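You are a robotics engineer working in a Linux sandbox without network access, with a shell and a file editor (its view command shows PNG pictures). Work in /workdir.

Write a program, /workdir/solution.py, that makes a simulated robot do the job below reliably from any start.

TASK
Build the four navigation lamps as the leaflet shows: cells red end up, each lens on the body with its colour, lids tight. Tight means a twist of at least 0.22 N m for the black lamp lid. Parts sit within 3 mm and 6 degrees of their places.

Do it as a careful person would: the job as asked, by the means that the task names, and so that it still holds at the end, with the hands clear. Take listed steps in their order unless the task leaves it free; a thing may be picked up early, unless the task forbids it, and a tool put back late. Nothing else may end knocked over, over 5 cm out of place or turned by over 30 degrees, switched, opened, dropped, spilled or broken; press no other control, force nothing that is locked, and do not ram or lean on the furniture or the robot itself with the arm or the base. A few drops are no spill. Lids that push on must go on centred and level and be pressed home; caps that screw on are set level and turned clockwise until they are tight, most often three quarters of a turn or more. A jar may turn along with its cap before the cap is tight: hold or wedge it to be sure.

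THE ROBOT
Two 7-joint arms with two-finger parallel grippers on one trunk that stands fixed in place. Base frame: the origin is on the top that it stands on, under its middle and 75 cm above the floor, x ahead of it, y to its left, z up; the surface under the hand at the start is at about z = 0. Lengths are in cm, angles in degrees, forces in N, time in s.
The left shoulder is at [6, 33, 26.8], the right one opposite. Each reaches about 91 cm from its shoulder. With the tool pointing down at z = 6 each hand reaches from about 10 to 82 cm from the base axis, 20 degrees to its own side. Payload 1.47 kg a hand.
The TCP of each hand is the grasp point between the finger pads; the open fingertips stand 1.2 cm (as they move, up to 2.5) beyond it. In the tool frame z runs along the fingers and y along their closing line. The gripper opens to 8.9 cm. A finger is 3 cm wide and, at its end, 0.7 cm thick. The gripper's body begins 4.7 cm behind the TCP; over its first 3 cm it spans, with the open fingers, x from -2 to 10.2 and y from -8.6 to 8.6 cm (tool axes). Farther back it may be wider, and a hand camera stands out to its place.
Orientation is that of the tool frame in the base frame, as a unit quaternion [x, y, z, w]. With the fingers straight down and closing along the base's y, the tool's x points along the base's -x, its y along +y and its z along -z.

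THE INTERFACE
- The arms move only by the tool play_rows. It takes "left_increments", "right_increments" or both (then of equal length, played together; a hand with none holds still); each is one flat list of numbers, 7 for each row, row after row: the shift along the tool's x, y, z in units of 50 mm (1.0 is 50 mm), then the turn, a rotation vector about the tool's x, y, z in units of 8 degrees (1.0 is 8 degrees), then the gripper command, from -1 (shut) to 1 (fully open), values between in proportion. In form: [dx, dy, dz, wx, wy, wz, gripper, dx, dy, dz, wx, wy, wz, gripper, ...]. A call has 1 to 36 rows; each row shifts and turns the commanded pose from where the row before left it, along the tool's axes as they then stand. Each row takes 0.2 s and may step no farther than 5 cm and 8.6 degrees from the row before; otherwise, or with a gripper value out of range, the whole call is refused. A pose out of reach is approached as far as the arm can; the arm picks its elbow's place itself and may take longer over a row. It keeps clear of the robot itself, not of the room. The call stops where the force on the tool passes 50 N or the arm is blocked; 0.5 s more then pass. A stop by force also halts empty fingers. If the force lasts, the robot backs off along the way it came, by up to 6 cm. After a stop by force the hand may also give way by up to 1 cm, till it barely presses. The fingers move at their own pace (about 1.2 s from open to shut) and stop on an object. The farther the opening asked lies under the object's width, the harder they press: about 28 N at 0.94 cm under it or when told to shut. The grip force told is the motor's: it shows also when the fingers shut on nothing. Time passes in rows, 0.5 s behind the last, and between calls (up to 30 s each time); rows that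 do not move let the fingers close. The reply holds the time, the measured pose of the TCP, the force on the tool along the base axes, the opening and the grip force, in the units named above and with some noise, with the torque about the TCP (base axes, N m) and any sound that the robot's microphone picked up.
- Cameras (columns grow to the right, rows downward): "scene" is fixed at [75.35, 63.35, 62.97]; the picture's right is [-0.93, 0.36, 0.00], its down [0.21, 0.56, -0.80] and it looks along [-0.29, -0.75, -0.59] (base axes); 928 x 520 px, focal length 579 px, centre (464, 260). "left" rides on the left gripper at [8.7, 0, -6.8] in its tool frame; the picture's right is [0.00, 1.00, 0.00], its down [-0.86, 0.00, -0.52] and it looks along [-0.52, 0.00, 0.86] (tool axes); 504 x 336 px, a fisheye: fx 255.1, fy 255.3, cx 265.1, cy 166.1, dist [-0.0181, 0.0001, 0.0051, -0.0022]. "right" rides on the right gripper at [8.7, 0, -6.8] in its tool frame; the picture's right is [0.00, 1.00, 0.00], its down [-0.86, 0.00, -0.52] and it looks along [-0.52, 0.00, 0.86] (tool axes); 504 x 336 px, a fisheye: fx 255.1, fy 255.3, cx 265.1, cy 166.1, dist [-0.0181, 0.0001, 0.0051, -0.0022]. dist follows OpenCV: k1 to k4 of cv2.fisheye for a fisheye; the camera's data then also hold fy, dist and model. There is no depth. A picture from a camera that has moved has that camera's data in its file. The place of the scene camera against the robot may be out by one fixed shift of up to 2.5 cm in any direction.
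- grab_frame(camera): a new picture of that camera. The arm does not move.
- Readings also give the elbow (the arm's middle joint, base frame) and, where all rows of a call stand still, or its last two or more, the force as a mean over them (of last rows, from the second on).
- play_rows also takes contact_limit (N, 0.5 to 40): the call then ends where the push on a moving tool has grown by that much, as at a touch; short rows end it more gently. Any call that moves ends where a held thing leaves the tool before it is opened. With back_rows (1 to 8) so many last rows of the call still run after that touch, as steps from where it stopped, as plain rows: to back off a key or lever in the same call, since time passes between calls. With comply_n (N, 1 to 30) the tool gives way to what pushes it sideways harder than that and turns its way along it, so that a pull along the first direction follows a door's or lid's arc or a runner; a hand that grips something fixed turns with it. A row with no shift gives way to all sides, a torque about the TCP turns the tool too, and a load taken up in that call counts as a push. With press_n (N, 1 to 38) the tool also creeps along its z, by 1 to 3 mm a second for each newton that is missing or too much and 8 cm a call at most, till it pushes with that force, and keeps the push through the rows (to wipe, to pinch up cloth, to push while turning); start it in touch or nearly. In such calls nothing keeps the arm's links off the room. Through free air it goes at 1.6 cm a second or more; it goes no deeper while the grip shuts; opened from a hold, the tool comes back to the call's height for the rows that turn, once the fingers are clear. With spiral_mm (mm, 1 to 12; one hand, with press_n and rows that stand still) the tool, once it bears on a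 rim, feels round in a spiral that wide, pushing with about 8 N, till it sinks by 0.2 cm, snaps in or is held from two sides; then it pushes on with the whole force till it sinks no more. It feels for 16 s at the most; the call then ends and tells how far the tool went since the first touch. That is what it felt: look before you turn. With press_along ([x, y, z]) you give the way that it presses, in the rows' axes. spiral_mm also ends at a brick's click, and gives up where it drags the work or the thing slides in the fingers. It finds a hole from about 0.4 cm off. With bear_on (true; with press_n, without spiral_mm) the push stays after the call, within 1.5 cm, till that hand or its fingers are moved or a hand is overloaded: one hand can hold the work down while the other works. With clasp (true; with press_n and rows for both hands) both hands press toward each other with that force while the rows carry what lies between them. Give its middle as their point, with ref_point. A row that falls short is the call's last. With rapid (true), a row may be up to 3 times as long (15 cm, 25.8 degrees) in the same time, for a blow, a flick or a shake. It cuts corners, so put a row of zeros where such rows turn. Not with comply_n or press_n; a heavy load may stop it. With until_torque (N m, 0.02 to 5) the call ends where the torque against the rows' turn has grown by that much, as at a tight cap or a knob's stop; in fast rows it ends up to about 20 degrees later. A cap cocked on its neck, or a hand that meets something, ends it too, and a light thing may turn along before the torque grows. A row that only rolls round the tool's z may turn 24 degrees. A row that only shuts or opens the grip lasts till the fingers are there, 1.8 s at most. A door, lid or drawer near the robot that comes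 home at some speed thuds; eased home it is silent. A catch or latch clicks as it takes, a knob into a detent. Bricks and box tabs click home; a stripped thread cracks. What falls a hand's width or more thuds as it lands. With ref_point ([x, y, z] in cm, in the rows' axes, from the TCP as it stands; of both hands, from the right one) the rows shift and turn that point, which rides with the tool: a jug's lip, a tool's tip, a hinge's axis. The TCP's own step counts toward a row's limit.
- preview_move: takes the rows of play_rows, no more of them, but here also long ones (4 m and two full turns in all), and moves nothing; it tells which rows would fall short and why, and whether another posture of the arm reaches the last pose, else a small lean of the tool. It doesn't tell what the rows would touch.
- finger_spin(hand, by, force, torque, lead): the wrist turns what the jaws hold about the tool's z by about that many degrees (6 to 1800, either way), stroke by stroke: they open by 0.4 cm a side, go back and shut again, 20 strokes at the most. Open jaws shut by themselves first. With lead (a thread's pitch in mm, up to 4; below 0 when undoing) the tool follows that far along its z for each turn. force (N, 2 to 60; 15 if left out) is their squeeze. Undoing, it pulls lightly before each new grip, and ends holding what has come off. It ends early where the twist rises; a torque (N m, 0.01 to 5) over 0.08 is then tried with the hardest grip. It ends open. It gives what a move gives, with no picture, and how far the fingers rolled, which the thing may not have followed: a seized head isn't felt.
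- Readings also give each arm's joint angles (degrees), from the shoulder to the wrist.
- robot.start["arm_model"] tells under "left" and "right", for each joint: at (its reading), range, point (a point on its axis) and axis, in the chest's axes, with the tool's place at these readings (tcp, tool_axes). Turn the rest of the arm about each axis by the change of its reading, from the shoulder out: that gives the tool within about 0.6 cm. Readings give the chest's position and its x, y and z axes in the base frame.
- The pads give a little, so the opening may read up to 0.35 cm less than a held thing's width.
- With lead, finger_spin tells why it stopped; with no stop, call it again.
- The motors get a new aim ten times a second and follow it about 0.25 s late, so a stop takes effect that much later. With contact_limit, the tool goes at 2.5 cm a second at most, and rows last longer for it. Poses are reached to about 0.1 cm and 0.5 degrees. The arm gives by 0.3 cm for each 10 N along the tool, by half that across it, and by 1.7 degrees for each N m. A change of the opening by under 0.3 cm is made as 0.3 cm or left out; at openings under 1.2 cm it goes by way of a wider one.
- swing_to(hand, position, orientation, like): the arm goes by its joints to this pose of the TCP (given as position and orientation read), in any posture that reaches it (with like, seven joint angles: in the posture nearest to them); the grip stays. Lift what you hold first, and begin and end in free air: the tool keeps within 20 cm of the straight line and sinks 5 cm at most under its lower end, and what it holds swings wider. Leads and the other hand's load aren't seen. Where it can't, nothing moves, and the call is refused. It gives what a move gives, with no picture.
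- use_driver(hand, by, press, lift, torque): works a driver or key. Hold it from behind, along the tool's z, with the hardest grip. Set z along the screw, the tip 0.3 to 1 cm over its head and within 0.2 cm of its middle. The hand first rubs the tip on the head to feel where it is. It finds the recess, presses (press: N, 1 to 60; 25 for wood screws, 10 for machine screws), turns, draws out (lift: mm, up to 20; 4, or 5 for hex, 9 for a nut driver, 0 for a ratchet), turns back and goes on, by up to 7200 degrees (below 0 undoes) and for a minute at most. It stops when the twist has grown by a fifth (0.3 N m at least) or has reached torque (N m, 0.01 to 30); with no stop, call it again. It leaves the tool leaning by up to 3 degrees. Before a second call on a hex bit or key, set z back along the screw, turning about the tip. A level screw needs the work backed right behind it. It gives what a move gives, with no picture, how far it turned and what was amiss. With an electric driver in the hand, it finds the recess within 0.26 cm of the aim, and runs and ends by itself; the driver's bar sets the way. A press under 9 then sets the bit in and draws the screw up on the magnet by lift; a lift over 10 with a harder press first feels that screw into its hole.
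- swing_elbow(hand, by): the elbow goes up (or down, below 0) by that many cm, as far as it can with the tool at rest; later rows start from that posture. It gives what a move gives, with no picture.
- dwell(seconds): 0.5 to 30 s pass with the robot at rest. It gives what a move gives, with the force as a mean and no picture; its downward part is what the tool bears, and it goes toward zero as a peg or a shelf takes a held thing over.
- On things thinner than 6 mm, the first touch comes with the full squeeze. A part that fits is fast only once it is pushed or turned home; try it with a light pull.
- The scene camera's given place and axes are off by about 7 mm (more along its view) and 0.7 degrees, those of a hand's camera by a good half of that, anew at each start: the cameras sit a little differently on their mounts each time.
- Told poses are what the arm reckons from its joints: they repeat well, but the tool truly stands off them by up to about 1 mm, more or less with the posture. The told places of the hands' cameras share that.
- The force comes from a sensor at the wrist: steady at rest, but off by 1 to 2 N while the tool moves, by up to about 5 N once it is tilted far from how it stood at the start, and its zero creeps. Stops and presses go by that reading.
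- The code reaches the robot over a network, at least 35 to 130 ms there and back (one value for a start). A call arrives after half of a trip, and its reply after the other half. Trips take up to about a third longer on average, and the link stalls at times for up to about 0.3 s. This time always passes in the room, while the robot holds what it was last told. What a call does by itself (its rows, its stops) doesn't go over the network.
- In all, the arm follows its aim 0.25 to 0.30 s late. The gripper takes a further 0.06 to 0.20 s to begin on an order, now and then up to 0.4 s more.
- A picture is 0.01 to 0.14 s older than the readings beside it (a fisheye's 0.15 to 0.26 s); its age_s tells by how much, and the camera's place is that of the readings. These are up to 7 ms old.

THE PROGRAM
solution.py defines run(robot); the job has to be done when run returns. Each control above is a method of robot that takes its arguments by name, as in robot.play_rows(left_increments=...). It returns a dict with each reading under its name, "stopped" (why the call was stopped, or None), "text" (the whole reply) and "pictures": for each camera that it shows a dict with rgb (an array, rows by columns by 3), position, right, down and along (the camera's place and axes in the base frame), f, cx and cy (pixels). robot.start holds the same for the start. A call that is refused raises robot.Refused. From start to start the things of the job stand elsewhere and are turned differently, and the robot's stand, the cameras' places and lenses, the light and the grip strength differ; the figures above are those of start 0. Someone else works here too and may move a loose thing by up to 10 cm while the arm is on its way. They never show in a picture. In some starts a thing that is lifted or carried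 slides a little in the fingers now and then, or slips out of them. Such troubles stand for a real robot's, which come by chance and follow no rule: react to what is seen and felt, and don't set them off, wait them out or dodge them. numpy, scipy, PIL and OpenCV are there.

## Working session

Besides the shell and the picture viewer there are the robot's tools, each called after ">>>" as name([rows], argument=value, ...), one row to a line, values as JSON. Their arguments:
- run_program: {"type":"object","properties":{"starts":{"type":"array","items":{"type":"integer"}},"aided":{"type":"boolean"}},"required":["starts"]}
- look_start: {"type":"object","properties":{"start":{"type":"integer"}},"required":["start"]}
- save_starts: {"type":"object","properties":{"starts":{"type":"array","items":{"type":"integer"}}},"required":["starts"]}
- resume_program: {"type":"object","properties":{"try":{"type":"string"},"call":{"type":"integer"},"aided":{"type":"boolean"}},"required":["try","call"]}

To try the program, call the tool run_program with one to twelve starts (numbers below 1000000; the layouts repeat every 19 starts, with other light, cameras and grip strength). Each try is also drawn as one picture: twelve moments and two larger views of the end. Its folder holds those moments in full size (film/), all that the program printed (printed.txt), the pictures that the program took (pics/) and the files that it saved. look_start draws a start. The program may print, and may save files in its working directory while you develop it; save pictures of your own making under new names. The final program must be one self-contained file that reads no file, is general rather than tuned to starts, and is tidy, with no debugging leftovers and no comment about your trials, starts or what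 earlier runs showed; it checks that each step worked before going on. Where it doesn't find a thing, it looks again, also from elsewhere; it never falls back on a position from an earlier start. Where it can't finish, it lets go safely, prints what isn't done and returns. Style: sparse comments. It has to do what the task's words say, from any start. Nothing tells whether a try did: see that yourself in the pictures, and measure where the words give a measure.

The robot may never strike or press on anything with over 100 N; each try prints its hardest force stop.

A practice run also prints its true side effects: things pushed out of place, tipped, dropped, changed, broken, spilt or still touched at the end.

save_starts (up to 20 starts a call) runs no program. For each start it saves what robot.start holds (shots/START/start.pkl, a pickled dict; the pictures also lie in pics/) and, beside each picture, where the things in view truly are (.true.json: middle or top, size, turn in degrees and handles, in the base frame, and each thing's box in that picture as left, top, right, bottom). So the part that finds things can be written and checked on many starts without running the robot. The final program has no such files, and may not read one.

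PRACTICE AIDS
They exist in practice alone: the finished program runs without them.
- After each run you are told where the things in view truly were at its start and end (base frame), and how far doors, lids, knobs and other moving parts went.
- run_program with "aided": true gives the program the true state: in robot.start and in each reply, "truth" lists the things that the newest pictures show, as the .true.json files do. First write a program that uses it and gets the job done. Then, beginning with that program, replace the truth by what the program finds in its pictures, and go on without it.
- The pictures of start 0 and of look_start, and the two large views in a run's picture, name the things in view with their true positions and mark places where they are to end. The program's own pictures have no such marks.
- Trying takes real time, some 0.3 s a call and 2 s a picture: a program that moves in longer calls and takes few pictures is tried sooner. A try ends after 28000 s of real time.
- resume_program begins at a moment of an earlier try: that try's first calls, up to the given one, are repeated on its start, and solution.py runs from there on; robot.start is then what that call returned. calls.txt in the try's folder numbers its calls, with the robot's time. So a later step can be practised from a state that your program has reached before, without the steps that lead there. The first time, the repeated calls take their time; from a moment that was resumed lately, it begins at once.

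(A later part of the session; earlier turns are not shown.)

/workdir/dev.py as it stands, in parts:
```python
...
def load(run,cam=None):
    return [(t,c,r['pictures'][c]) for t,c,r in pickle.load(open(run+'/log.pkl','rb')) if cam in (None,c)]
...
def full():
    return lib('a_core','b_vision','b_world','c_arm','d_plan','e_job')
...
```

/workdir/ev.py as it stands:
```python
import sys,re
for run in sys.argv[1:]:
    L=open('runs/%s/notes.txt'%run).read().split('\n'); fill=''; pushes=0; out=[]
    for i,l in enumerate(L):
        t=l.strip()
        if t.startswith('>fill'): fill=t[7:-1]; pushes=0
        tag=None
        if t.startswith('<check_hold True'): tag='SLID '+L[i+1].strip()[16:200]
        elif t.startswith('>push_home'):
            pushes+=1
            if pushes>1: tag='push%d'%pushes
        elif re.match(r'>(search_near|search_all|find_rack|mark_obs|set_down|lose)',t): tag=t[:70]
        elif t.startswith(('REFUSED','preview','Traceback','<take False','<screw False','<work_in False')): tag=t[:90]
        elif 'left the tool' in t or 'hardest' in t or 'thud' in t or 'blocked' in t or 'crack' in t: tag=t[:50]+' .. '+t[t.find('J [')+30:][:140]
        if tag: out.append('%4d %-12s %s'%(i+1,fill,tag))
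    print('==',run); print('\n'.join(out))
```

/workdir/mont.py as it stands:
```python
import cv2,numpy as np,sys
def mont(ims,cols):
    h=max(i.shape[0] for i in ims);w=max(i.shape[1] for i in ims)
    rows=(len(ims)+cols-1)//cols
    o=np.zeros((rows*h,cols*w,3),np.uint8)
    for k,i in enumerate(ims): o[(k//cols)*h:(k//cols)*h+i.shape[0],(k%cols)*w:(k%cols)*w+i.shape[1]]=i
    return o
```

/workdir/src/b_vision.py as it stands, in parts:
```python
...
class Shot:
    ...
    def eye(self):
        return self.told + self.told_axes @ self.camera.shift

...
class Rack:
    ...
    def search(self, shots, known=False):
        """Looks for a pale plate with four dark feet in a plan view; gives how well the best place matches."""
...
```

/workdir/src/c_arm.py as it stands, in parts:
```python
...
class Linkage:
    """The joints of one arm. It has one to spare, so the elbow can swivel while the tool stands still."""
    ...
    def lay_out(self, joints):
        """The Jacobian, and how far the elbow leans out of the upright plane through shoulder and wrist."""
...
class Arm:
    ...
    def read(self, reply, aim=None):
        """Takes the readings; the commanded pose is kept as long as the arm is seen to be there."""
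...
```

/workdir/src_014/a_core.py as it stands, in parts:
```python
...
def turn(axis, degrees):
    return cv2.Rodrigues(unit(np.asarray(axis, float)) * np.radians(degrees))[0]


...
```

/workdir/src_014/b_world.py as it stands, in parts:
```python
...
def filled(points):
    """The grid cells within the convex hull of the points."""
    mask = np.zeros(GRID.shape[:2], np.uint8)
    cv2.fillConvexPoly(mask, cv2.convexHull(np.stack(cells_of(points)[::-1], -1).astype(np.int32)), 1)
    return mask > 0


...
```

```bash
cd /workdir && python ev.py 017_start{10,12,13,16} | cut -c1-250
```

```text
== 017_start10
 124 (cell 2 -1)  >set_down (right (cell 2 -1))
 128 (cell 2 -1)  SLID (cell[42.05, -10.03, 5.82]/[-0.004, 0.005, 1.0] 0.29) best (cell[41.98, -10.1, 5.14]/[0.027, 0.022, 0.999] 0.68) n 6 held cell[-0.14, 0.04, 4.62]/[0.038, -0.007, -0.999] filled 1
 394 (cell 1 -1)  >set_down (right (cell 1 -1))
 417 (cell 1 -1)  #223 r t355 P[56.23, -36.32, 4.38] y179 l34 err [  .. , 18] stopped in row 7 (right hand): the arm was blocked (forearm on something outside); the commanded pose is now the measured one ['the ri
 418 (cell 1 -1)  >mark_obstacle (right cell[54.02, -36.08, 0.73]/[1.0, -0.011, 0.0])
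 419 (cell 1 -1)  #224 r t355 P[55.67, -36.11, 7.07] y180 l35 err [- .. , 17]  ['hardest press of base, trunk or arm so far: 56 N', 'stops so far: 1']
 420 (cell 1 -1)  <take False
 422 (cell 1 -1)  #226 r t359 P[53.98, -36.01, 15.16] y-112 l0 err [ .. , -41]  ['hardest press of base, trunk or arm so far: 56 N', 'stops so far: 1']
 424 (cell 1 -1)  #228 r t363 P[55.72, -36.09, 7.27] y179 l35 err [- .. 0, 17]  ['hardest press of base, trunk or arm so far: 56 N', 'stops so far: 1']
 429 (cell 1 -1)  #230 r t364 P[55.82, -36.11, 5.56] y180 l35 err [  .. , 17]  ['hardest press of base, trunk or arm so far: 56 N', 'stops so far: 1']
 430 (cell 1 -1)  #231 r t366 P[55.79, -36.03, 3.18] y180 l35 err [  .. , 18]  ['hardest press of base, trunk or arm so far: 56 N', 'stops so far: 1']
 435 (cell 1 -1)  #233 r t368 P[55.78, -36.03, 3.19] y180 l34 err [  .. , 17]  ['hardest press of base, trunk or arm so far: 56 N', 'stops so far: 1']
 436 (cell 1 -1)  #234 r t369 P[55.75, -36.06, 5.69] y180 l35 err [- .. , 17]  ['hardest press of base, trunk or arm so far: 56 N', 'stops so far: 1']
 440 (cell 1 -1)  >set_down (right (cell 1 -1))
 441 (cell 1 -1)  #236 r t374 P[57.58, -34.04, 6.63] y180 l56 err [- .. 9, -30]  ['hardest press of base, trunk or arm so far: 56 N', 'stops so far: 1']
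 444 (cell 1 -1)  SLID (cell[59.98, -34.05, 4.91]/[0.001, 0.006, 1.0] 0.45) best (cell[59.86, -34.04, 3.95]/[0.211, 0.013, 0.977] 0.66) n 21 held cell[-0.31, 0.01, 3.08]/[0.844, -0.005, -0.537] filled 7
 446 (cell 1 -1)  #238 r t375 P[57.57, -34.0, 6.35] y-180 l58 err [  .. , -31]  ['hardest press of base, trunk or arm so far: 56 N', 'stops so far: 1']
 447 (cell 1 -1)  #239 r t378 P[57.6, -34.07, 4.17] y-180 l58 err [  .. , -32] stopped in row 11 (right hand): the force on the tool changed by as much as was asked; the commanded pose now lies on the row's line,
 448 (cell 1 -1)  #240 r t379 P[57.6, -34.07, 4.16] y-180 l58 err [  .. , -32]  ['hardest press of base, trunk or arm so far: 56 N', 'stops so far: 1']
 449 (cell 1 -1)  #241 r t381 P[57.58, -34.05, 8.13] y180 l58 err [- .. 0, -31]  ['hardest press of base, trunk or arm so far: 56 N', 'stops so far: 1']
 451 (cell 1 -1)  #243 r t382 P[57.56, -34.07, 16.68] y180 l57 err [ .. 3, -20]  ['hardest press of base, trunk or arm so far: 56 N', 'stops so far: 1']
 453 (cell 1 -1)  #244 r t383 P[57.63, -34.11, 16.76] y180 l58 err [ .. 5, -32]  ['hardest press of base, trunk or arm so far: 56 N', 'stops so far: 1']
 455 (cell 1 -1)  #245 r t384 P[57.62, -34.1, 16.76] y-180 l58 err [ .. , -58]  ['hardest press of base, trunk or arm so far: 56 N', 'stops so far: 1']
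 456 (cell 1 -1)  #246 r t388 P[60.04, -34.15, 15.16] y-110 l0 err [ .. 6, -60]  ['hardest press of base, trunk or arm so far: 56 N', 'stops so far: 1']
 458 (cell 1 -1)  #248 r t390 P[60.03, -34.08, 16.58] y-110 l0 err [ .. 8, -61]  ['hardest press of base, trunk or arm so far: 56 N', 'stops so far: 1']
 460 (cell 1 -1)  #249 r t391 P[60.06, -34.12, 16.63] y-110 l0 err [ .. 3, -50]  ['hardest press of base, trunk or arm so far: 56 N', 'stops so far: 1']
 462 (cell 1 -1)  #250 r t392 P[60.06, -34.04, 16.67] y-110 l0 err [ .. 2, -40]  ['hardest press of base, trunk or arm so far: 56 N', 'stops so far: 1']
 463 (cell 1 -1)  #251 r t395 P[59.99, -34.1, 10.75] y180 l0 err [-0 .. 9, 26]  ['hardest press of base, trunk or arm so far: 56 N', 'stops so far: 1']
 469 (cell 1 -1)  #253 r t396 P[60.12, -34.14, 8.59] y180 l0 err [ 0 .. 7, 27]  ['hardest press of base, trunk or arm so far: 56 N', 'stops so far: 1']
 470 (cell 1 -1)  #254 r t398 P[60.17, -34.14, 6.31] y180 l0 err [ 0 .. 5, 28]  ['hardest press of base, trunk or arm so far: 56 N', 'stops so far: 1']
 476 (cell 1 -1)  #256 r t400 P[60.16, -34.14, 6.31] y180 l0 err [ 0 .. 4, 28]  ['hardest press of base, trunk or arm so far: 56 N', 'stops so far: 1']
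 477 (cell 1 -1)  #257 r t401 P[60.08, -34.19, 8.85] y180 l0 err [-0 .. 7, 27]  ['hardest press of base, trunk or arm so far: 56 N', 'stops so far: 1']
 481 (cell 1 -1)  #259 r t405 P[50.43, 0.25, 18.85] y-90 l0 err [-0. .. , -23]  ['hardest press of base, trunk or arm so far: 56 N', 'stops so far: 1']
 490 (cell 1 -1)  #261 r t409 P[50.4, 0.3, 12.43] y-90 l0 err [-0.1  .. 0, -20]  ['hardest press of base, trunk or arm so far: 56 N', 'stops so far: 1']
 491 (cell 1 -1)  #262 r t412 P[50.56, 0.36, 8.3] y-90 l0 err [-0.04 .. 6, -19]  ['hardest press of base, trunk or arm so far: 56 N', 'stops so far: 1']
 493 (cell 1 -1)  #263 r t414 P[50.55, 0.37, 8.19] y-90 l0 err [-0.0 .. 6, -19]  ['hardest press of base, trunk or arm so far: 56 N', 'stops so far: 1']
 494 (cell 1 -1)  #264 r t415 P[50.55, 0.36, 12.16] y-90 l0 err [-0. .. 0, -20]  ['hardest press of base, trunk or arm so far: 56 N', 'stops so far: 1']
 500 (ring 2 0)   #266 r t419 P[39.95, -43.04, 26.07] y164 l0 err [- ..  35]  ['hardest press of base, trunk or arm so far: 56 N', 'stops so far: 1']
 502 (ring 2 0)   #268 l t423 P[48.33, -12.23, 15.12] y95 l0 err [-0 .. 8]  ['hardest press of base, trunk or arm so far: 56 N', 'stops so far: 1']
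 504 (ring 2 0)   #270 l t427 P[48.38, -12.24, 8.25] y165 l1 err [ 0 .. ]  ['hardest press of base, trunk or arm so far: 56 N', 'stops so far: 1']
 510 (ring 2 0)   #272 l t428 P[48.49, -12.2, 5.81] y165 l0 err [-0. .. ]  ['hardest press of base, trunk or arm so far: 56 N', 'stops so far: 1']
 511 (ring 2 0)   #273 l t430 P[48.51, -12.22, 3.63] y165 l0 err [-0 .. ]  ['hardest press of base, trunk or arm so far: 56 N', 'stops so far: 1']
 517 (ring 2 0)   #275 l t432 P[48.51, -12.22, 3.64] y165 l0 err [-0 .. ]  ['hardest press of base, trunk or arm so far: 56 N', 'stops so far: 1']
 518 (ring 2 0)   #276 l t433 P[48.51, -12.19, 6.1] y165 l0 err [-0. .. ]  ['hardest press of base, trunk or arm so far: 56 N', 'stops so far: 1']
 522 (ring 2 0)   #278 l t436 P[60.52, 13.49, 15.26] y-180 l0 err [- .. ]  ['hardest press of base, trunk or arm so far: 56 N', 'stops so far: 1']
 531 (ring 2 0)   #280 l t437 P[60.49, 13.58, 14.15] y-180 l0 err [- .. ]  ['hardest press of base, trunk or arm so far: 56 N', 'stops so far: 1']
 532 (ring 2 0)   #281 l t441 P[60.59, 13.57, 9.74] y-180 l0 err [-0 .. ] stopped in row 14 (left hand): the force on the tool changed by as much as was asked; the commanded pose now lies on the row's line, as fa
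 534 (ring 2 0)   #282 l t442 P[60.6, 13.57, 9.73] y-180 l0 err [ 0. .. ]  ['hardest press of base, trunk or arm so far: 56 N', 'stops so far: 1']
 535 (ring 2 0)   #283 l t444 P[60.53, 13.57, 13.72] y-180 l0 err [- .. ]  ['hardest press of base, trunk or arm so far: 56 N', 'stops so far: 1']
 542 (ring 0 0)   #286 l t448 P[30.61, -24.17, 14.97] y79 l0 err [-0 .. 4]  ['hardest press of base, trunk or arm so far: 56 N', 'stops so far: 1']
 544 (ring 0 0)   #288 l t452 P[30.84, -24.19, 7.15] y150 l3 err [ 0 .. ]  ['hardest press of base, trunk or arm so far: 56 N', 'stops so far: 1']
 550 (ring 0 0)   #290 l t453 P[30.91, -24.17, 4.82] y150 l0 err [ 0 .. ]  ['hardest press of base, trunk or arm so far: 56 N', 'stops so far: 1']
 551 (ring 0 0)   #291 l t455 P[30.92, -24.17, 2.5] y150 l0 err [ 0. .. ]  ['hardest press of base, trunk or arm so far: 56 N', 'stops so far: 1']
 557 (ring 0 0)   #293 l t456 P[30.92, -24.18, 2.54] y150 l0 err [ 0 .. ]  ['hardest press of base, trunk or arm so far: 56 N', 'stops so far: 1']
 558 (ring 0 0)   #294 l t457 P[30.85, -24.16, 5.12] y150 l0 err [-0 .. ]  ['hardest press of base, trunk or arm so far: 56 N', 'stops so far: 1']
 562 (ring 0 0)   #296 l t461 P[60.6, 1.66, 15.08] y180 l0 err [-0.0 ..   ['hardest press of base, trunk or arm so far: 56 N', 'stops so far: 1']
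 571 (ring 0 0)   #298 l t463 P[60.57, 1.55, 13.94] y180 l1 err [-0. ..   ['hardest press of base, trunk or arm so far: 56 N', 'stops so far: 1']
 572 (ring 0 0)   #299 l t466 P[60.67, 1.51, 9.56] y180 l1 err [ 0.0 ..  stopped in row 14 (left hand): the force on the tool changed by as much as was asked; the commanded pose now lies on the row's line, as far
 574 (ring 0 0)   #300 l t468 P[60.67, 1.52, 9.56] y180 l1 err [0.   ..   ['hardest press of base, trunk or arm so far: 56 N', 'stops so far: 1']
 575 (ring 0 0)   #301 l t469 P[60.6, 1.55, 13.53] y180 l1 err [-0.0 ..   ['hardest press of base, trunk or arm so far: 56 N', 'stops so far: 1']
 582 (ring 3 0)   #304 l t473 P[34.04, -17.86, 15.19] y94 l0 err [0. .. ]  ['hardest press of base, trunk or arm so far: 56 N', 'stops so far: 1']
 584 (ring 3 0)   #306 l t477 P[34.15, -17.88, 7.3] y165 l3 err [0.0 .. ]  ['hardest press of base, trunk or arm so far: 56 N', 'stops so far: 1']
 590 (ring 3 0)   #308 l t478 P[34.16, -17.87, 4.97] y165 l0 err [-0 .. ]  ['hardest press of base, trunk or arm so far: 56 N', 'stops so far: 1']
 591 (ring 3 0)   #309 l t480 P[34.27, -17.89, 2.73] y165 l0 err [ 0 .. ]  ['hardest press of base, trunk or arm so far: 56 N', 'stops so far: 1']
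 597 (ring 3 0)   #311 l t482 P[34.27, -17.88, 2.73] y165 l0 err [ 0 .. ]  ['hardest press of base, trunk or arm so far: 56 N', 'stops so far: 1']
 598 (ring 3 0)   #312 l t483 P[34.18, -17.88, 5.2] y165 l0 err [-0. .. ]  ['hardest press of base, trunk or arm so far: 56 N', 'stops so far: 1']
 602 (ring 3 0)   #314 l t487 P[50.67, 13.78, 15.25] y165 l0 err [ 0 ..   ['hardest press of base, trunk or arm so far: 56 N', 'stops so far: 1']
 611 (ring 3 0)   #316 l t489 P[50.65, 13.64, 14.19] y165 l0 err [ 0 .. ]  ['hardest press of base, trunk or arm so far: 56 N', 'stops so far: 1']
 612 (ring 3 0)   #317 l t492 P[50.66, 13.6, 9.72] y165 l0 err [0.06 .. 6] stopped in row 14 (left hand): the force on the tool changed by as much as was asked; the commanded pose now lies on the row's line, as f
 614 (ring 3 0)   #318 l t494 P[50.66, 13.6, 9.72] y165 l0 err [0. 0 .. 6]  ['hardest press of base, trunk or arm so far: 56 N', 'stops so far: 1']
 615 (ring 3 0)   #319 l t495 P[50.6, 13.55, 13.78] y165 l0 err [-0. .. ]  ['hardest press of base, trunk or arm so far: 56 N', 'stops so far: 1']
 621 (ring 1 0)   #321 l t498 P[39.79, 43.0, 26.09] y-163 l1 err [-0 .. ]  ['hardest press of base, trunk or arm so far: 56 N', 'stops so far: 1']
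 623 (ring 1 0)   #323 r t499 P[39.97, -42.97, 26.03] y164 l0 err [- ..  35]  ['hardest press of base, trunk or arm so far: 56 N', 'stops so far: 1']
 625 (ring 1 0)   #324 r t500 P[40.04, -43.01, 26.03] y164 l0 err [  ..  23]  ['hardest press of base, trunk or arm so far: 56 N', 'stops so far: 1']
 627 (ring 1 0)   #325 r t501 P[39.97, -43.02, 25.99] y164 l0 err [- ..  13]  ['hardest press of base, trunk or arm so far: 56 N', 'stops so far: 1']
 629 (ring 1 0)   #326 r t503 P[40.0, -43.01, 25.98] y164 l0 err [ 0 .. 3]  ['hardest press of base, trunk or arm so far: 56 N', 'stops so far: 1']
 630 (ring 1 0)   #327 r t506 P[49.13, -23.96, 15.06] y-110 l0 err [ ..   ['hardest press of base, trunk or arm so far: 56 N', 'stops so far: 1']
 632 (ring 1 0)   #329 r t510 P[49.12, -23.98, 8.05] y-180 l0 err [- ..  ['hardest press of base, trunk or arm so far: 56 N', 'stops so far: 1']
 638 (ring 1 0)   #331 r t510 P[49.2, -23.99, 5.85] y-180 l0 err [0. ..   ['hardest press of base, trunk or arm so far: 56 N', 'stops so far: 1']
 639 (ring 1 0)   #332 r t512 P[49.19, -24.01, 3.53] y-180 l0 err [  ..   ['hardest press of base, trunk or arm so far: 56 N', 'stops so far: 1']
 645 (ring 1 0)   #334 r t514 P[49.2, -24.01, 3.55] y-180 l0 err [ 0 ..   ['hardest press of base, trunk or arm so far: 56 N', 'stops so far: 1']
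 646 (ring 1 0)   #335 r t515 P[49.15, -24.01, 6.0] y-180 l0 err [-0 ..   ['hardest press of base, trunk or arm so far: 56 N', 'stops so far: 1']
 650 (ring 1 0)   #337 r t518 P[50.6, 1.65, 15.19] y-150 l0 err [ 0. .. ]  ['hardest press of base, trunk or arm so far: 56 N', 'stops so far: 1']
 659 (ring 1 0)   #339 r t520 P[50.55, 1.43, 14.06] y-150 l0 err [ 0 .. ]  ['hardest press of base, trunk or arm so far: 56 N', 'stops so far: 1']
 660 (ring 1 0)   #340 r t524 P[50.54, 1.54, 9.6] y-150 l0 err [0.03 ..  stopped in row 14 (right hand): the force on the tool changed by as much as was asked; the commanded pose now lies on the row's line, as fa
 662 (ring 1 0)   #341 r t525 P[50.54, 1.54, 9.59] y-150 l0 err [ 0. ..   ['hardest press of base, trunk or arm so far: 56 N', 'stops so far: 1']
 663 (ring 1 0)   #342 r t526 P[50.49, 1.48, 13.62] y-150 l0 err [-0 .. ]  ['hardest press of base, trunk or arm so far: 56 N', 'stops so far: 1']
 669 (lens 0 0)   #344 r t530 P[40.15, -42.98, 25.9] y164 l0 err [ 0 .. ]  ['hardest press of base, trunk or arm so far: 56 N', 'stops so far: 1']
 671 (lens 0 0)   #346 l t533 P[42.92, 34.99, 15.18] y-110 l0 err [- .. 0]  ['hardest press of base, trunk or arm so far: 56 N', 'stops so far: 1']
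 673 (lens 0 0)   #348 l t536 P[42.88, 35.0, 10.76] y-180 l0 err [-0 .. ]  ['hardest press of base, trunk or arm so far: 56 N', 'stops so far: 1']
 679 (lens 0 0)   #350 l t537 P[42.89, 34.94, 9.05] y180 l0 err [-0. .. ]  ['hardest press of base, trunk or arm so far: 56 N', 'stops so far: 1']
 680 (lens 0 0)   #351 l t540 P[42.92, 34.98, 5.35] y180 l0 err [-0. ..   ['hardest press of base, trunk or arm so far: 56 N', 'stops so far: 1']
 686 (lens 0 0)   #353 l t542 P[42.92, 34.97, 5.38] y-180 l0 err [-0 ..   ['hardest press of base, trunk or arm so far: 56 N', 'stops so far: 1']
 687 (lens 0 0)   #354 l t543 P[42.9, 34.97, 7.91] y180 l0 err [-0.1 .. ]  ['hardest press of base, trunk or arm so far: 56 N', 'stops so far: 1']
 691 (lens 0 0)   #356 l t546 P[60.25, 1.43, 17.27] y150 l1 err [-0. ..   ['hardest press of base, trunk or arm so far: 56 N', 'stops so far: 1']
 700 (lens 0 0)   #358 l t550 P[60.44, 1.56, 10.73] y150 l1 err [-0. ..   ['hardest press of base, trunk or arm so far: 56 N', 'stops so far: 1']
 701 (lens 0 0)   #359 l t551 P[60.5, 1.68, 9.7] y150 l1 err [ 0.02  ..   ['hardest press of base, trunk or arm so far: 56 N', 'stops so far: 1']
 703 (lens 0 0)   #360 l t552 P[60.51, 1.66, 9.62] y150 l1 err [ 0.0 ..   ['hardest press of base, trunk or arm so far: 56 N', 'stops so far: 1']
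 704 (lens 0 0)   #361 l t554 P[60.47, 1.6, 13.64] y150 l1 err [-0.0 ..   ['hardest press of base, trunk or arm so far: 56 N', 'stops so far: 1']
 711 (lens 2 0)   #364 l t558 P[54.34, 26.47, 15.2] y-125 l0 err [-0 ..   ['hardest press of base, trunk or arm so far: 56 N', 'stops so far: 1']
 713 (lens 2 0)   #366 l t561 P[54.36, 26.44, 10.69] y165 l1 err [-0 .. 3]  ['hardest press of base, trunk or arm so far: 56 N', 'stops so far: 1']
< truncated lines 103-153 >
... 2]  ['hardest press of base, trunk or arm so far: 56 N', 'stops so far: 1']
 877 (lid 0 0)    #443 l t670 P[60.75, 1.82, 12.2] y-69 l1 err [ 0.1 .. ]  ['hardest press of base, trunk or arm so far: 56 N', 'stops so far: 1']
 878 (lid 0 0)    #444 l t671 P[60.55, 1.66, 12.22] y-70 l1 err [-0. .. ]  ['hardest press of base, trunk or arm so far: 56 N', 'stops so far: 1']
 879 (lid 0 0)    #445 l t675 P[60.48, 1.58, 12.1] y2 l0 err None w  .. 2]  ['hardest press of base, trunk or arm so far: 56 N', 'stops so far: 1']
 880 (lid 0 0)    #446 l t676 P[60.48, 1.59, 12.1] y2 l0 err [0.   0 .. 2]  ['hardest press of base, trunk or arm so far: 56 N', 'stops so far: 1']
 881 (lid 0 0)    #447 l t677 P[60.82, 1.94, 12.13] y2 l1 err [ 0.22 .. 2]  ['hardest press of base, trunk or arm so far: 56 N', 'stops so far: 1']
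 882 (lid 0 0)    #448 l t680 P[60.85, 1.89, 12.12] y-139 l0 err [ 0 ..  ['hardest press of base, trunk or arm so far: 56 N', 'stops so far: 1']
 883 (lid 0 0)    #449 l t706 P[60.56, 1.59, 12.1] y133 l0 err None  .. ] the twist at the wrist rose to the torque asked for ['hardest press of base, trunk or arm so far: 56 N', 'stops so far: 1', 'fingers rolle
 885 (lid 0 0)    #450 l t706 P[60.56, 1.59, 12.1] y133 l0 err [0. 0 .. ]  ['hardest press of base, trunk or arm so far: 56 N', 'stops so far: 1']
 886 (lid 0 0)    #451 l t708 P[60.58, 1.57, 16.07] y133 l0 err [ 0. .. ]  ['hardest press of base, trunk or arm so far: 56 N', 'stops so far: 1']
 893 (lid 2 0)    #454 l t711 P[60.05, 35.16, 15.2] y110 l0 err [ 0. .. 0]  ['hardest press of base, trunk or arm so far: 56 N', 'stops so far: 1']
 895 (lid 2 0)    #456 l t714 P[60.02, 35.18, 7.95] y180 l1 err [-0. ..  ['hardest press of base, trunk or arm so far: 56 N', 'stops so far: 1']
 901 (lid 2 0)    #458 l t715 P[60.03, 35.11, 5.76] y180 l0 err [ 0. ..  ['hardest press of base, trunk or arm so far: 56 N', 'stops so far: 1']
 902 (lid 2 0)    #459 l t717 P[59.99, 35.1, 3.37] y180 l0 err [-0.0 ..  ['hardest press of base, trunk or arm so far: 56 N', 'stops so far: 1']
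 908 (lid 2 0)    #461 l t719 P[60.0, 35.1, 3.4] y180 l0 err [-0.01  ..  ['hardest press of base, trunk or arm so far: 56 N', 'stops so far: 1']
 909 (lid 2 0)    #462 l t720 P[59.98, 35.12, 5.84] y180 l0 err [-0. ..  ['hardest press of base, trunk or arm so far: 56 N', 'stops so far: 1']
 913 (lid 2 0)    #464 l t725 P[60.59, 13.57, 15.01] y-75 l0 err [ 0 ..   ['hardest press of base, trunk or arm so far: 56 N', 'stops so far: 1']
 922 (lid 2 0)    #466 l t727 P[60.53, 13.61, 13.91] y-75 l0 err [-0 ..   ['hardest press of base, trunk or arm so far: 56 N', 'stops so far: 1']
 923 (lid 2 0)    #467 l t728 P[60.53, 13.61, 12.58] y-75 l0 err [-0 ..  stopped in row 6 (left hand): the force on the tool changed by as much as was asked; the commanded pose now lies on the row's line, as far 
 926 (lid 2 0)    #468 l t732 P[60.52, 13.59, 12.5] y21 l0 err None  .. 125]  ['hardest press of base, trunk or arm so far: 56 N', 'stops so far: 1']
 927 (lid 2 0)    #469 l t733 P[60.53, 13.58, 12.4] y21 l1 err [ 0.0 .. 125]  ['hardest press of base, trunk or arm so far: 56 N', 'stops so far: 1']
 928 (lid 2 0)    #470 l t734 P[60.55, 13.7, 12.41] y21 l1 err [-0.  .. 125]  ['hardest press of base, trunk or arm so far: 56 N', 'stops so far: 1']
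 929 (lid 2 0)    #471 l t737 P[60.59, 13.73, 12.39] y-59 l0 err [ 0 .. ]  ['hardest press of base, trunk or arm so far: 56 N', 'stops so far: 1']
 930 (lid 2 0)    #472 l t739 P[60.51, 13.65, 12.42] y-60 l0 err [-0 .. ]  ['hardest press of base, trunk or arm so far: 56 N', 'stops so far: 1']
 931 (lid 2 0)    #473 l t742 P[60.47, 13.6, 12.32] y12 l0 err None  .. 134]  ['hardest press of base, trunk or arm so far: 56 N', 'stops so far: 1']
 932 (lid 2 0)    #474 l t743 P[60.52, 13.68, 12.31] y12 l1 err [ 0. .. 134]  ['hardest press of base, trunk or arm so far: 56 N', 'stops so far: 1']
 933 (lid 2 0)    #475 l t744 P[60.65, 13.75, 12.33] y12 l1 err [ 0. .. 134]  ['hardest press of base, trunk or arm so far: 56 N', 'stops so far: 1']
 934 (lid 2 0)    #476 l t747 P[60.65, 13.76, 12.35] y-59 l0 err [ 0 .. ]  ['hardest press of base, trunk or arm so far: 56 N', 'stops so far: 1']
 935 (lid 2 0)    #477 l t749 P[60.55, 13.6, 12.43] y-60 l0 err [-0. .. ]  ['hardest press of base, trunk or arm so far: 56 N', 'stops so far: 1']
 936 (lid 2 0)    #478 l t753 P[60.54, 13.62, 12.31] y13 l0 err None .. 34]  ['hardest press of base, trunk or arm so far: 56 N', 'stops so far: 1']
 937 (lid 2 0)    #479 l t754 P[60.54, 13.62, 12.31] y13 l0 err [0.  .. 34]  ['hardest press of base, trunk or arm so far: 56 N', 'stops so far: 1']
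 938 (lid 2 0)    #480 l t755 P[60.69, 13.77, 12.31] y13 l0 err [ 0. .. 34]  ['hardest press of base, trunk or arm so far: 56 N', 'stops so far: 1']
 939 (lid 2 0)    #481 l t758 P[60.61, 13.81, 12.28] y-129 l0 err [  ..  ['hardest press of base, trunk or arm so far: 56 N', 'stops so far: 1']
 940 (lid 2 0)    #482 l t775 P[60.59, 13.62, 12.19] y31 l0 err None .. 17] the twist at the wrist rose to the torque asked for ['hardest press of base, trunk or arm so far: 56 N', 'stops so far: 1', 'fingers rol
 942 (lid 2 0)    #483 l t776 P[60.59, 13.62, 12.19] y31 l0 err [0.  .. 17]  ['hardest press of base, trunk or arm so far: 56 N', 'stops so far: 1']
 943 (lid 2 0)    #484 l t777 P[60.5, 13.61, 16.17] y31 l0 err [-0.0 .. 18]  ['hardest press of base, trunk or arm so far: 56 N', 'stops so far: 1']
 950 (lid 1 0)    #487 l t781 P[64.86, 23.2, 15.2] y125 l0 err [-0.0 .. ]  ['hardest press of base, trunk or arm so far: 56 N', 'stops so far: 1']
 952 (lid 1 0)    #489 l t785 P[64.83, 23.16, 8.21] y-165 l1 err [-0 .. 'hardest press of base, trunk or arm so far: 56 N', 'stops so far: 1']
 958 (lid 1 0)    #491 l t786 P[64.81, 23.26, 5.77] y-165 l0 err [-0 .. 'hardest press of base, trunk or arm so far: 56 N', 'stops so far: 1']
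 959 (lid 1 0)    #492 l t788 P[64.75, 23.21, 3.44] y-165 l0 err [-0 .. 'hardest press of base, trunk or arm so far: 56 N', 'stops so far: 1']
 965 (lid 1 0)    #494 l t790 P[64.74, 23.21, 3.45] y-165 l0 err [-0 .. 'hardest press of base, trunk or arm so far: 56 N', 'stops so far: 1']
 966 (lid 1 0)    #495 l t791 P[64.74, 23.21, 5.99] y-165 l0 err [-0 .. 'hardest press of base, trunk or arm so far: 56 N', 'stops so far: 1']
 970 (lid 1 0)    #497 l t794 P[50.43, 1.49, 15.19] y-90 l0 err [-0. .. ]  ['hardest press of base, trunk or arm so far: 56 N', 'stops so far: 1']
 979 (lid 1 0)    #499 l t796 P[50.54, 1.48, 14.11] y-90 l0 err [-0. .. ]  ['hardest press of base, trunk or arm so far: 56 N', 'stops so far: 1']
 980 (lid 1 0)    #500 l t798 P[50.55, 1.53, 12.65] y-90 l0 err [-0. .. ] stopped in row 6 (left hand): the force on the tool changed by as much as was asked; the commanded pose now lies on the row's line, as far
 983 (lid 1 0)    #501 l t802 P[50.64, 1.61, 12.57] y6 l0 err None w .. 25]  ['hardest press of base, trunk or arm so far: 56 N', 'stops so far: 1']
 984 (lid 1 0)    #502 l t803 P[50.5, 1.51, 12.46] y6 l0 err [-0.14  .. 25]  ['hardest press of base, trunk or arm so far: 56 N', 'stops so far: 1']
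 985 (lid 1 0)    #503 l t804 P[50.52, 1.5, 12.47] y6 l0 err [-0.09  .. 25]  ['hardest press of base, trunk or arm so far: 56 N', 'stops so far: 1']
 986 (lid 1 0)    #504 l t807 P[50.49, 1.47, 12.46] y-75 l0 err [-0. .. ]  ['hardest press of base, trunk or arm so far: 56 N', 'stops so far: 1']
 987 (lid 1 0)    #505 l t809 P[50.57, 1.56, 12.46] y-75 l0 err [-0. .. ]  ['hardest press of base, trunk or arm so far: 56 N', 'stops so far: 1']
 988 (lid 1 0)    #506 l t812 P[50.58, 1.57, 12.41] y-3 l0 err None  .. 34]  ['hardest press of base, trunk or arm so far: 56 N', 'stops so far: 1']
 989 (lid 1 0)    #507 l t813 P[50.46, 1.52, 12.26] y-3 l0 err [-0.1 .. 34]  ['hardest press of base, trunk or arm so far: 56 N', 'stops so far: 1']
 990 (lid 1 0)    #508 l t814 P[50.49, 1.53, 12.3] y-3 l0 err [-0.12 .. 34]  ['hardest press of base, trunk or arm so far: 56 N', 'stops so far: 1']
 991 (lid 1 0)    #509 l t817 P[50.47, 1.58, 12.36] y-75 l0 err [-0. .. ]  ['hardest press of base, trunk or arm so far: 56 N', 'stops so far: 1']
 992 (lid 1 0)    #510 l t819 P[50.57, 1.58, 12.36] y-75 l0 err [-0. .. ]  ['hardest press of base, trunk or arm so far: 56 N', 'stops so far: 1']
 993 (lid 1 0)    #511 l t822 P[50.55, 1.59, 12.29] y-3 l0 err None  .. 34]  ['hardest press of base, trunk or arm so far: 56 N', 'stops so far: 1']
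 994 (lid 1 0)    #512 l t824 P[50.55, 1.59, 12.28] y-3 l0 err [ 0.  .. 34]  ['hardest press of base, trunk or arm so far: 56 N', 'stops so far: 1']
 995 (lid 1 0)    #513 l t824 P[50.55, 1.59, 12.28] y-3 l0 err [-0.0 .. 34]  ['hardest press of base, trunk or arm so far: 56 N', 'stops so far: 1']
 996 (lid 1 0)    #514 l t827 P[50.58, 1.63, 12.32] y-145 l0 err [-0 ..   ['hardest press of base, trunk or arm so far: 56 N', 'stops so far: 1']
 997 (lid 1 0)    #515 l t853 P[50.55, 1.6, 12.33] y132 l0 err None  .. ] the twist at the wrist rose to the torque asked for ['hardest press of base, trunk or arm so far: 56 N', 'stops so far: 1', 'fingers rolle
 999 (lid 1 0)    #516 l t854 P[50.55, 1.6, 12.33] y132 l0 err [0. 0 .. ]  ['hardest press of base, trunk or arm so far: 56 N', 'stops so far: 1']
1000 (lid 1 0)    #517 l t856 P[50.53, 1.57, 16.32] y132 l0 err [-0. .. ]  ['hardest press of base, trunk or arm so far: 56 N', 'stops so far: 1']
1007 (lid 3 0)    #520 l t858 P[51.55, 44.04, 15.12] y124 l0 err [0. .. ]  ['hardest press of base, trunk or arm so far: 56 N', 'stops so far: 1']
1009 (lid 3 0)    #522 l t862 P[51.49, 44.16, 7.98] y-165 l3 err [-0 ..   ['hardest press of base, trunk or arm so far: 56 N', 'stops so far: 1']
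1015 (lid 3 0)    #524 l t863 P[51.49, 43.93, 5.69] y-165 l0 err [-0 ..  ['hardest press of base, trunk or arm so far: 56 N', 'stops so far: 1']
1016 (lid 3 0)    #525 l t865 P[51.51, 43.97, 3.31] y-165 l0 err [ 0 ..   ['hardest press of base, trunk or arm so far: 56 N', 'stops so far: 1']
1022 (lid 3 0)    #527 l t867 P[51.52, 43.97, 3.32] y-165 l0 err [ 0 ..   ['hardest press of base, trunk or arm so far: 56 N', 'stops so far: 1']
1023 (lid 3 0)    #528 l t868 P[51.52, 43.94, 5.8] y-165 l0 err [ 0. ..  ['hardest press of base, trunk or arm so far: 56 N', 'stops so far: 1']
1027 (lid 3 0)    #530 l t872 P[50.58, 13.75, 15.11] y-75 l0 err [-0 ..   ['hardest press of base, trunk or arm so far: 56 N', 'stops so far: 1']
1036 (lid 3 0)    #532 l t874 P[50.51, 13.76, 13.89] y-75 l0 err [-0 ..   ['hardest press of base, trunk or arm so far: 56 N', 'stops so far: 1']
1037 (lid 3 0)    #533 l t876 P[50.51, 13.63, 12.52] y-75 l0 err [-0 .. ] stopped in row 6 (left hand): the force on the tool changed by as much as was asked; the commanded pose now lies on the row's line, as far
1040 (lid 3 0)    #534 l t879 P[50.5, 13.58, 12.45] y21 l0 err None  .. 29]  ['hardest press of base, trunk or arm so far: 56 N', 'stops so far: 1']
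1041 (lid 3 0)    #535 l t880 P[50.56, 13.64, 12.37] y21 l0 err [ 0. .. 29]  ['hardest press of base, trunk or arm so far: 56 N', 'stops so far: 1']
1042 (lid 3 0)    #536 l t881 P[50.57, 13.73, 12.37] y21 l0 err [-0. .. 29]  ['hardest press of base, trunk or arm so far: 56 N', 'stops so far: 1']
1043 (lid 3 0)    #537 l t884 P[50.61, 13.7, 12.32] y-63 l0 err [ 0. ..   ['hardest press of base, trunk or arm so far: 56 N', 'stops so far: 1']
1044 (lid 3 0)    #538 l t886 P[50.52, 13.65, 12.31] y-64 l1 err [-0 ..   ['hardest press of base, trunk or arm so far: 56 N', 'stops so far: 1']
1045 (lid 3 0)    #539 l t890 P[50.47, 13.58, 12.23] y8 l0 err None  .. 41]  ['hardest press of base, trunk or arm so far: 56 N', 'stops so far: 1']
1046 (lid 3 0)    #540 l t891 P[50.47, 13.58, 12.23] y8 l0 err [0. 0 .. 42]  ['hardest press of base, trunk or arm so far: 56 N', 'stops so far: 1']
1047 (lid 3 0)    #541 l t892 P[50.71, 13.8, 12.21] y9 l0 err [ 0.13 .. 41]  ['hardest press of base, trunk or arm so far: 56 N', 'stops so far: 1']
1048 (lid 3 0)    #542 l t895 P[50.71, 13.79, 12.16] y-63 l0 err [ 0 ..   ['hardest press of base, trunk or arm so far: 56 N', 'stops so far: 1']
1049 (lid 3 0)    #543 l t897 P[50.49, 13.65, 12.17] y-64 l0 err [-0 ..   ['hardest press of base, trunk or arm so far: 56 N', 'stops so far: 1']
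1050 (lid 3 0)    #544 l t900 P[50.47, 13.61, 12.1] y9 l0 err None w .. 41]  ['hardest press of base, trunk or arm so far: 56 N', 'stops so far: 1']
1051 (lid 3 0)    #545 l t902 P[50.47, 13.61, 12.09] y9 l0 err [ 0.  .. 41]  ['hardest press of base, trunk or arm so far: 56 N', 'stops so far: 1']
1052 (lid 3 0)    #546 l t902 P[50.85, 13.9, 12.16] y9 l0 err [ 0.27 .. 41]  ['hardest press of base, trunk or arm so far: 56 N', 'stops so far: 1']
1053 (lid 3 0)    #547 l t905 P[50.83, 13.93, 12.14] y-133 l0 err [- ..   ['hardest press of base, trunk or arm so far: 56 N', 'stops so far: 1']
1054 (lid 3 0)    #548 l t933 P[50.49, 13.57, 12.19] y-171 l0 err No ..  the twist at the wrist rose to the torque asked for ['hardest press of base, trunk or arm so far: 56 N', 'stops so far: 1', 'fingers rolled
1056 (lid 3 0)    #549 l t933 P[50.49, 13.57, 12.18] y-171 l0 err [  ..   ['hardest press of base, trunk or arm so far: 56 N', 'stops so far: 1']
1057 (lid 3 0)    #550 l t935 P[50.48, 13.55, 16.18] y-171 l0 err [- ..   ['hardest press of base, trunk or arm so far: 56 N', 'stops so far: 1']
1062 (lid 3 0)    #552 l t938 P[40.09, 42.95, 26.01] y-164 l0 err [  .. 4]  ['hardest press of base, trunk or arm so far: 56 N', 'stops so far: 1']
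== 017_start12
 723 (lid 0 0)    >set_down (left (lid 0 0))
 757 (lid 0 0)    SLID (lid[60.42, -13.76, 13.23]/[-0.009, -0.004, 1.0] 0.18) best (lid[60.45, -13.71, 12.82]/[0.005, -0.012, 1.0] 0.62) n 6 held lid[-0.03, 0.08, 2.18]/[-0.008, -0.002, -1.0] filled 16
== 017_start13
 192 (cell 2 -1)  SLID (cell[55.89, 1.9, 15.04]/[-0.012, 0.001, 1.0] 0.49) best (cell[55.9, 2.13, 15.34]/[-0.028, 0.029, 0.999] 0.83) n 21 held cell[0.14, 0.04, 3.68]/[0.03, -0.024, -0.999] filled 1
 436 (cell 1 -1)  >set_down (right (cell 1 -1))
 464 (cell 1 -1)  >set_down (right (cell 1 -1))
 468 (cell 1 -1)  SLID (cell[38.05, -10.04, 4.89]/[-0.006, 0.003, 1.0] 0.42) best (cell[38.03, -10.55, 4.29]/[-0.006, 0.338, 0.941] 0.73) n 21 held cell[-0.73, -0.01, 2.86]/[0.966, -0.001, -0.258] filled 7
 477 (cell 1 -1)  >search_near (right [38.03, -10.06, 1.76])
 484 (cell 1 -1)  >find_rack (right (shot89 shot90 shot91))
 487 (cell 1 -1)  <take False
 507 (cell 1 -1)  >set_down (right (cell 1 -1))
 535 (cell 1 -1)  >set_down (right (cell 1 -1))
== 017_start16
 215 (cell 0 -1)  SLID (cell[55.26, -20.52, 15.01]/[0.008, 0.002, 1.0] 0.46) best (cell[55.27, -20.62, 15.11]/[0.03, 0.03, 0.999] 0.78) n 21 held cell[0.1, -0.03, 3.8]/[0.027, 0.024, -0.999] filled 3
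 381 (cell 1 -1)  SLID (cell[45.28, -20.07, 15.04]/[0.008, -0.002, 1.0] 0.28) best (cell[45.27, -20.11, 14.52]/[0.031, -0.049, 0.998] 0.78) n 21 held cell[-0.16, 0.06, 4.66]/[0.033, -0.019, -0.999] filled 7
 480 (ring 0 0)   push2
```

```bash
cd /workdir && python - <<'E'
s=open('ev.py').read()
s=s.replace("""        elif 'left the tool' in t or 'hardest' in t or 'thud' in t or 'blocked' in t or 'crack' in t: tag=t[:50]+' .. '+t[t.find('J [')+30:][:140]
""","""        elif 'left the tool' in t or 'thud' in t or 'blocked' in t or 'crack' in t or 'passed' in t: tag=t[:50]+' .. '+t[t.find(']',t.find('J ['))+1:][:110]
        m=re.search(r'hardest[^\\']*',t)
        if m and m.group(0)!=hard: hard=m.group(0); tag=(tag or t[:50])+' '+hard
""").replace("out=[]","out=[]; hard=''").replace("L[i+1].strip()[16:200]","re.sub(r'.*?\\] (\\d\\.\\d\\d)\\) best .*\\] (\\d\\.\\d\\d)\\) n \\d+ (held.*) filled.*',r'\\1>\\2 \\3',L[i+1].strip())")
open('ev.py','w').write(s)
E
sed -n '408,419p' runs/017_start10/notes.txt | cut -c1-420; python ev.py 017_start10 | cut -c1-200
```

```text
  #218 r t346 P[54.01, -36.08, 16.68] y-111 l0 err [-0.01  0.02  0.08] w 3.20 F [ 0.2  0.8 -0.2] J [103, -26, -100, 118, -29, 59, -50]  
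SWING [101.64 -46.37 -91.92 117.92 -50.23  69.69 -37.62]
  #219 r t347 P[54.01, -36.12, 16.6] y-111 l0 err [-0.01 -0.02  0.  ] w 3.20 F [-0.2  0.4 -0.4] J [101, -44, -90, 116, -47, 70, -39]  
  #220 r t351 P[55.74, -36.15, 7.1] y180 l35 err [ 0.   -0.05  0.02] w 3.20 F [-0.3  0.6 -0.4] J [145, -58, -129, 74, -34, 101, 18]  
  #221 shot66
  >refine (cell[54.02, -36.1, 0.58]/[1.0, 0.0, -0.001] (shot65 shot66))
   fit cell[54.02, -36.08, 0.73]/[1.0, -0.011, 0.0] 0.72
  <refine cell[54.02, -36.08, 0.73]/[1.0, -0.011, 0.0]
  #222 r t352 P[55.73, -36.11, 5.44] y179 l35 err [-0.   -0.01  0.03] w 3.20 F [ 0.   0.3 -0.1] J [145, -59, -129, 74, -35, 99, 19]  
  #223 r t355 P[56.23, -36.32, 4.38] y179 l34 err [ 0.5  -0.22  1.22] w 3.20 F [ 0.   0.6 -0.2] J [147, -58, -133, 75, -33, 96, 18] stopped in row 7 (right hand): the arm was blocked (forearm on something outside); the commanded pose is now the measured one ['the right forearm leant on something, up to 57 N', 'hardest press of base, trunk or arm so far: 56 N', 'stops so far: 1']
  >mark_obstacle (right cell[54.02, -36.08, 0.73]/[1.0, -0.011, 0.0])
  #224 r t355 P[55.67, -36.11, 7.07] y180 l35 err [-0.07 -0.01 -0.01] w 3.20 F [-0.2  0.3 -0.7] J [146, -56, -131, 75, -32, 99, 17]  ['hardest press of base, trunk or arm so far: 56 N', 'stops so far: 1']
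== 017_start10
 124 (cell 2 -1)  >set_down (right (cell 2 -1))
 128 (cell 2 -1)  SLID 0.29>0.68 held cell[-0.14, 0.04, 4.62]/[0.038, -0.007, -0.999]
 394 (cell 1 -1)  >set_down (right (cell 1 -1))
 417 (cell 1 -1)  #223 r t355 P[56.23, -36.32, 4.38] y179 l34 err [  ..  stopped in row 7 (right hand): the arm was blocked (forearm on something outside); the commanded pose is now  hardest press of 
 418 (cell 1 -1)  >mark_obstacle (right cell[54.02, -36.08, 0.73]/[1.0, -0.011, 0.0])
 420 (cell 1 -1)  <take False
 440 (cell 1 -1)  >set_down (right (cell 1 -1))
 444 (cell 1 -1)  SLID 0.45>0.66 held cell[-0.31, 0.01, 3.08]/[0.844, -0.005, -0.537]
```

View /workdir/runs/017_start10/film.png

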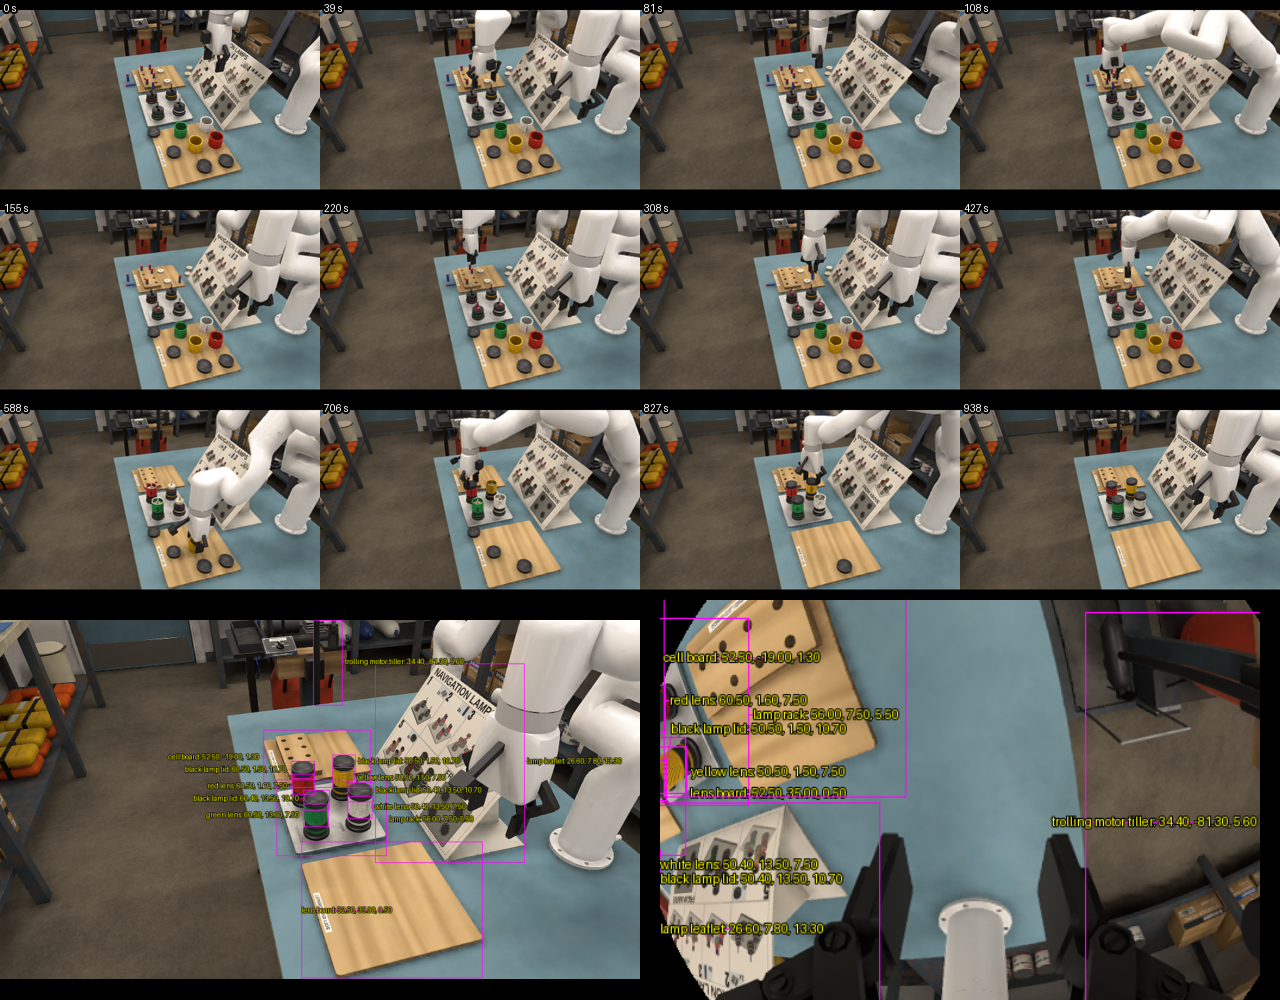

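```bash
cd /workdir && cat > pos_t.py <<'E'
from dev import *
L=full(); D,M=pickle.load(open('runs/016_start1/ik.pkl','rb'))
np.set_printoptions(precision=1,suppress=True,linewidth=150)
K=L.Linkage(M['right'],(0,110))
def pts(q):
    spin,shift=np.eye(3),np.zeros(3); P=[]
    for p,a,c in zip(K.points,K.axes,q-K.zero):
        p,a=shift+spin@p,spin@a; P.append(p); r=L.turn(a,c); spin,shift=r@spin,p+r@(shift-p)
    return np.array(P+[shift+spin@K.tcp])[[3,5,7]]+(0,0,26.8)
for q in ([103, -26, -100, 118, -29, 59, -50],[101, -44, -90, 116, -47, 70, -39],[145, -58, -129, 74, -34, 101, 18],[147, -58, -133, 75, -33, 96, 18]):
    q=np.array(q,float); print(q,K.lay_out(q)[1],pts(q).ravel())
E
python pos_t.py; sed -n '394,409p' runs/017_start10/notes.txt | cut -c1-150; sed -n '420,424p' runs/017_start10/notes.txt | cut -c1-150
```

```text
[ 103.  -26. -100.  118.  -29.   59.  -50.] -27.348446073698753 [ 14.1 -45.2  52.7  46.9 -38.9  41.9  54.8 -36.2  17.4]
[101. -44. -90. 116. -47.  70. -39.] -47.64244294660434 [ 15.  -52.   47.9  47.5 -40.   42.1  54.7 -35.8  17.6]
[ 145.  -58. -129.   74.  -34.  101.   18.] -41.431390162862115 [ 30.1 -44.9  39.5  64.  -39.4  32.1  56.1 -36.9   7.6]
[ 147.  -58. -133.   75.  -33.   96.   18.] -38.40155432875448 [ 30.5 -44.4  39.3  63.9 -39.   30.   56.9 -36.6   5.3]
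 >set_down (right (cell 1 -1))
  #209 r t334 P[54.05, -36.12, 5.5] y-180 l51 err [ 0.01 -0.12  0.07] w 1.40 F [-0.1 -0.1 -0.3] J [25, 35, -35, 153, -18, -58, 22]  
  #210 shot64
  >check_hold (right shot64)
  <check_hold False
   fits check_hold (cell[54.0, -36.12, 3.25]/[1.0, 0.0, -0.001] 0.83) best (cell[54.0, -36.12, 3.25]/[1.0, 0.0, -0.001] 0.83) n 6 held cell[-1.78, -0.
  #211 r t338 P[54.07, -36.1, 2.83] y-180 l51 err [ 0.03 -0.1   0.4 ] w 1.40 F [ 0.   0.1 -0.3] J [23, 42, -32, 151, -15, -62, 23] stopped in row 13 (
  #212 r t339 P[54.07, -36.1, 2.83] y-180 l51 err [0. 0. 0.] w 2.69 F [ 0.1  0.1 -0.4] J [23, 42, -32, 151, -15, -62, 23]  
  #213 r t340 P[53.96, -36.13, 6.79] y-180 l51 err [-0.11 -0.03 -0.04] w 2.69 F [-0.1  0.2 -0.3] J [25, 31, -36, 154, -18, -56, 21]  
 >take ((right cell[54.02, -36.1, 0.58]/[1.0, 0.0, -0.001] P[55.74, -36.1, 3.0] y-180 l35 3.16))
  #215 r t344 P[53.99, -36.18, 15.1] y-111 l0 err [-0.03 -0.08  0.  ] w 3.20 F [ 0.1  0.3 -0.3] J [109, -20, -108, 120, -23, 54, -55]  
  #216 shot65
  #217 r t345 P[53.98, -36.16, 16.62] y-111 l0 err [-0.04 -0.06  0.02] w 3.20 F [0.2 0.2 0. ] J [106, -19, -106, 119, -21, 56, -56]  
SWING [ 105.5   -26.13 -103.37  120.14  -30.36   57.27  -50.83]
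  #218 r t346 P[54.01, -36.08, 16.68] y-111 l0 err [-0.01  0.02  0.08] w 3.20 F [ 0.2  0.8 -0.2] J [103, -26, -100, 118, -29, 59, -50]  
SWING [101.64 -46.37 -91.92 117.92 -50.23  69.69 -37.62]
 <take False
 >take ((right cell[54.02, -36.08, 0.73]/[1.0, -0.011, 0.0] P[55.73, -36.1, 3.16] y179 l35 3.16))
  #226 r t359 P[53.98, -36.01, 15.16] y-112 l0 err [-0.04  0.07  0.06] w 3.20 F [-0.1  0.6 -0.5] J [102, -38, -95, 118, -43, 65, -41]  ['hardest press
  #227 shot67
  #228 r t363 P[55.72, -36.09, 7.27] y179 l35 err [-0.01  0.01  0.03] w 3.20 F [-0.2  0.6 -0.2] J [147, -56, -132, 74, -31, 100, 17]  ['hardest press 
```

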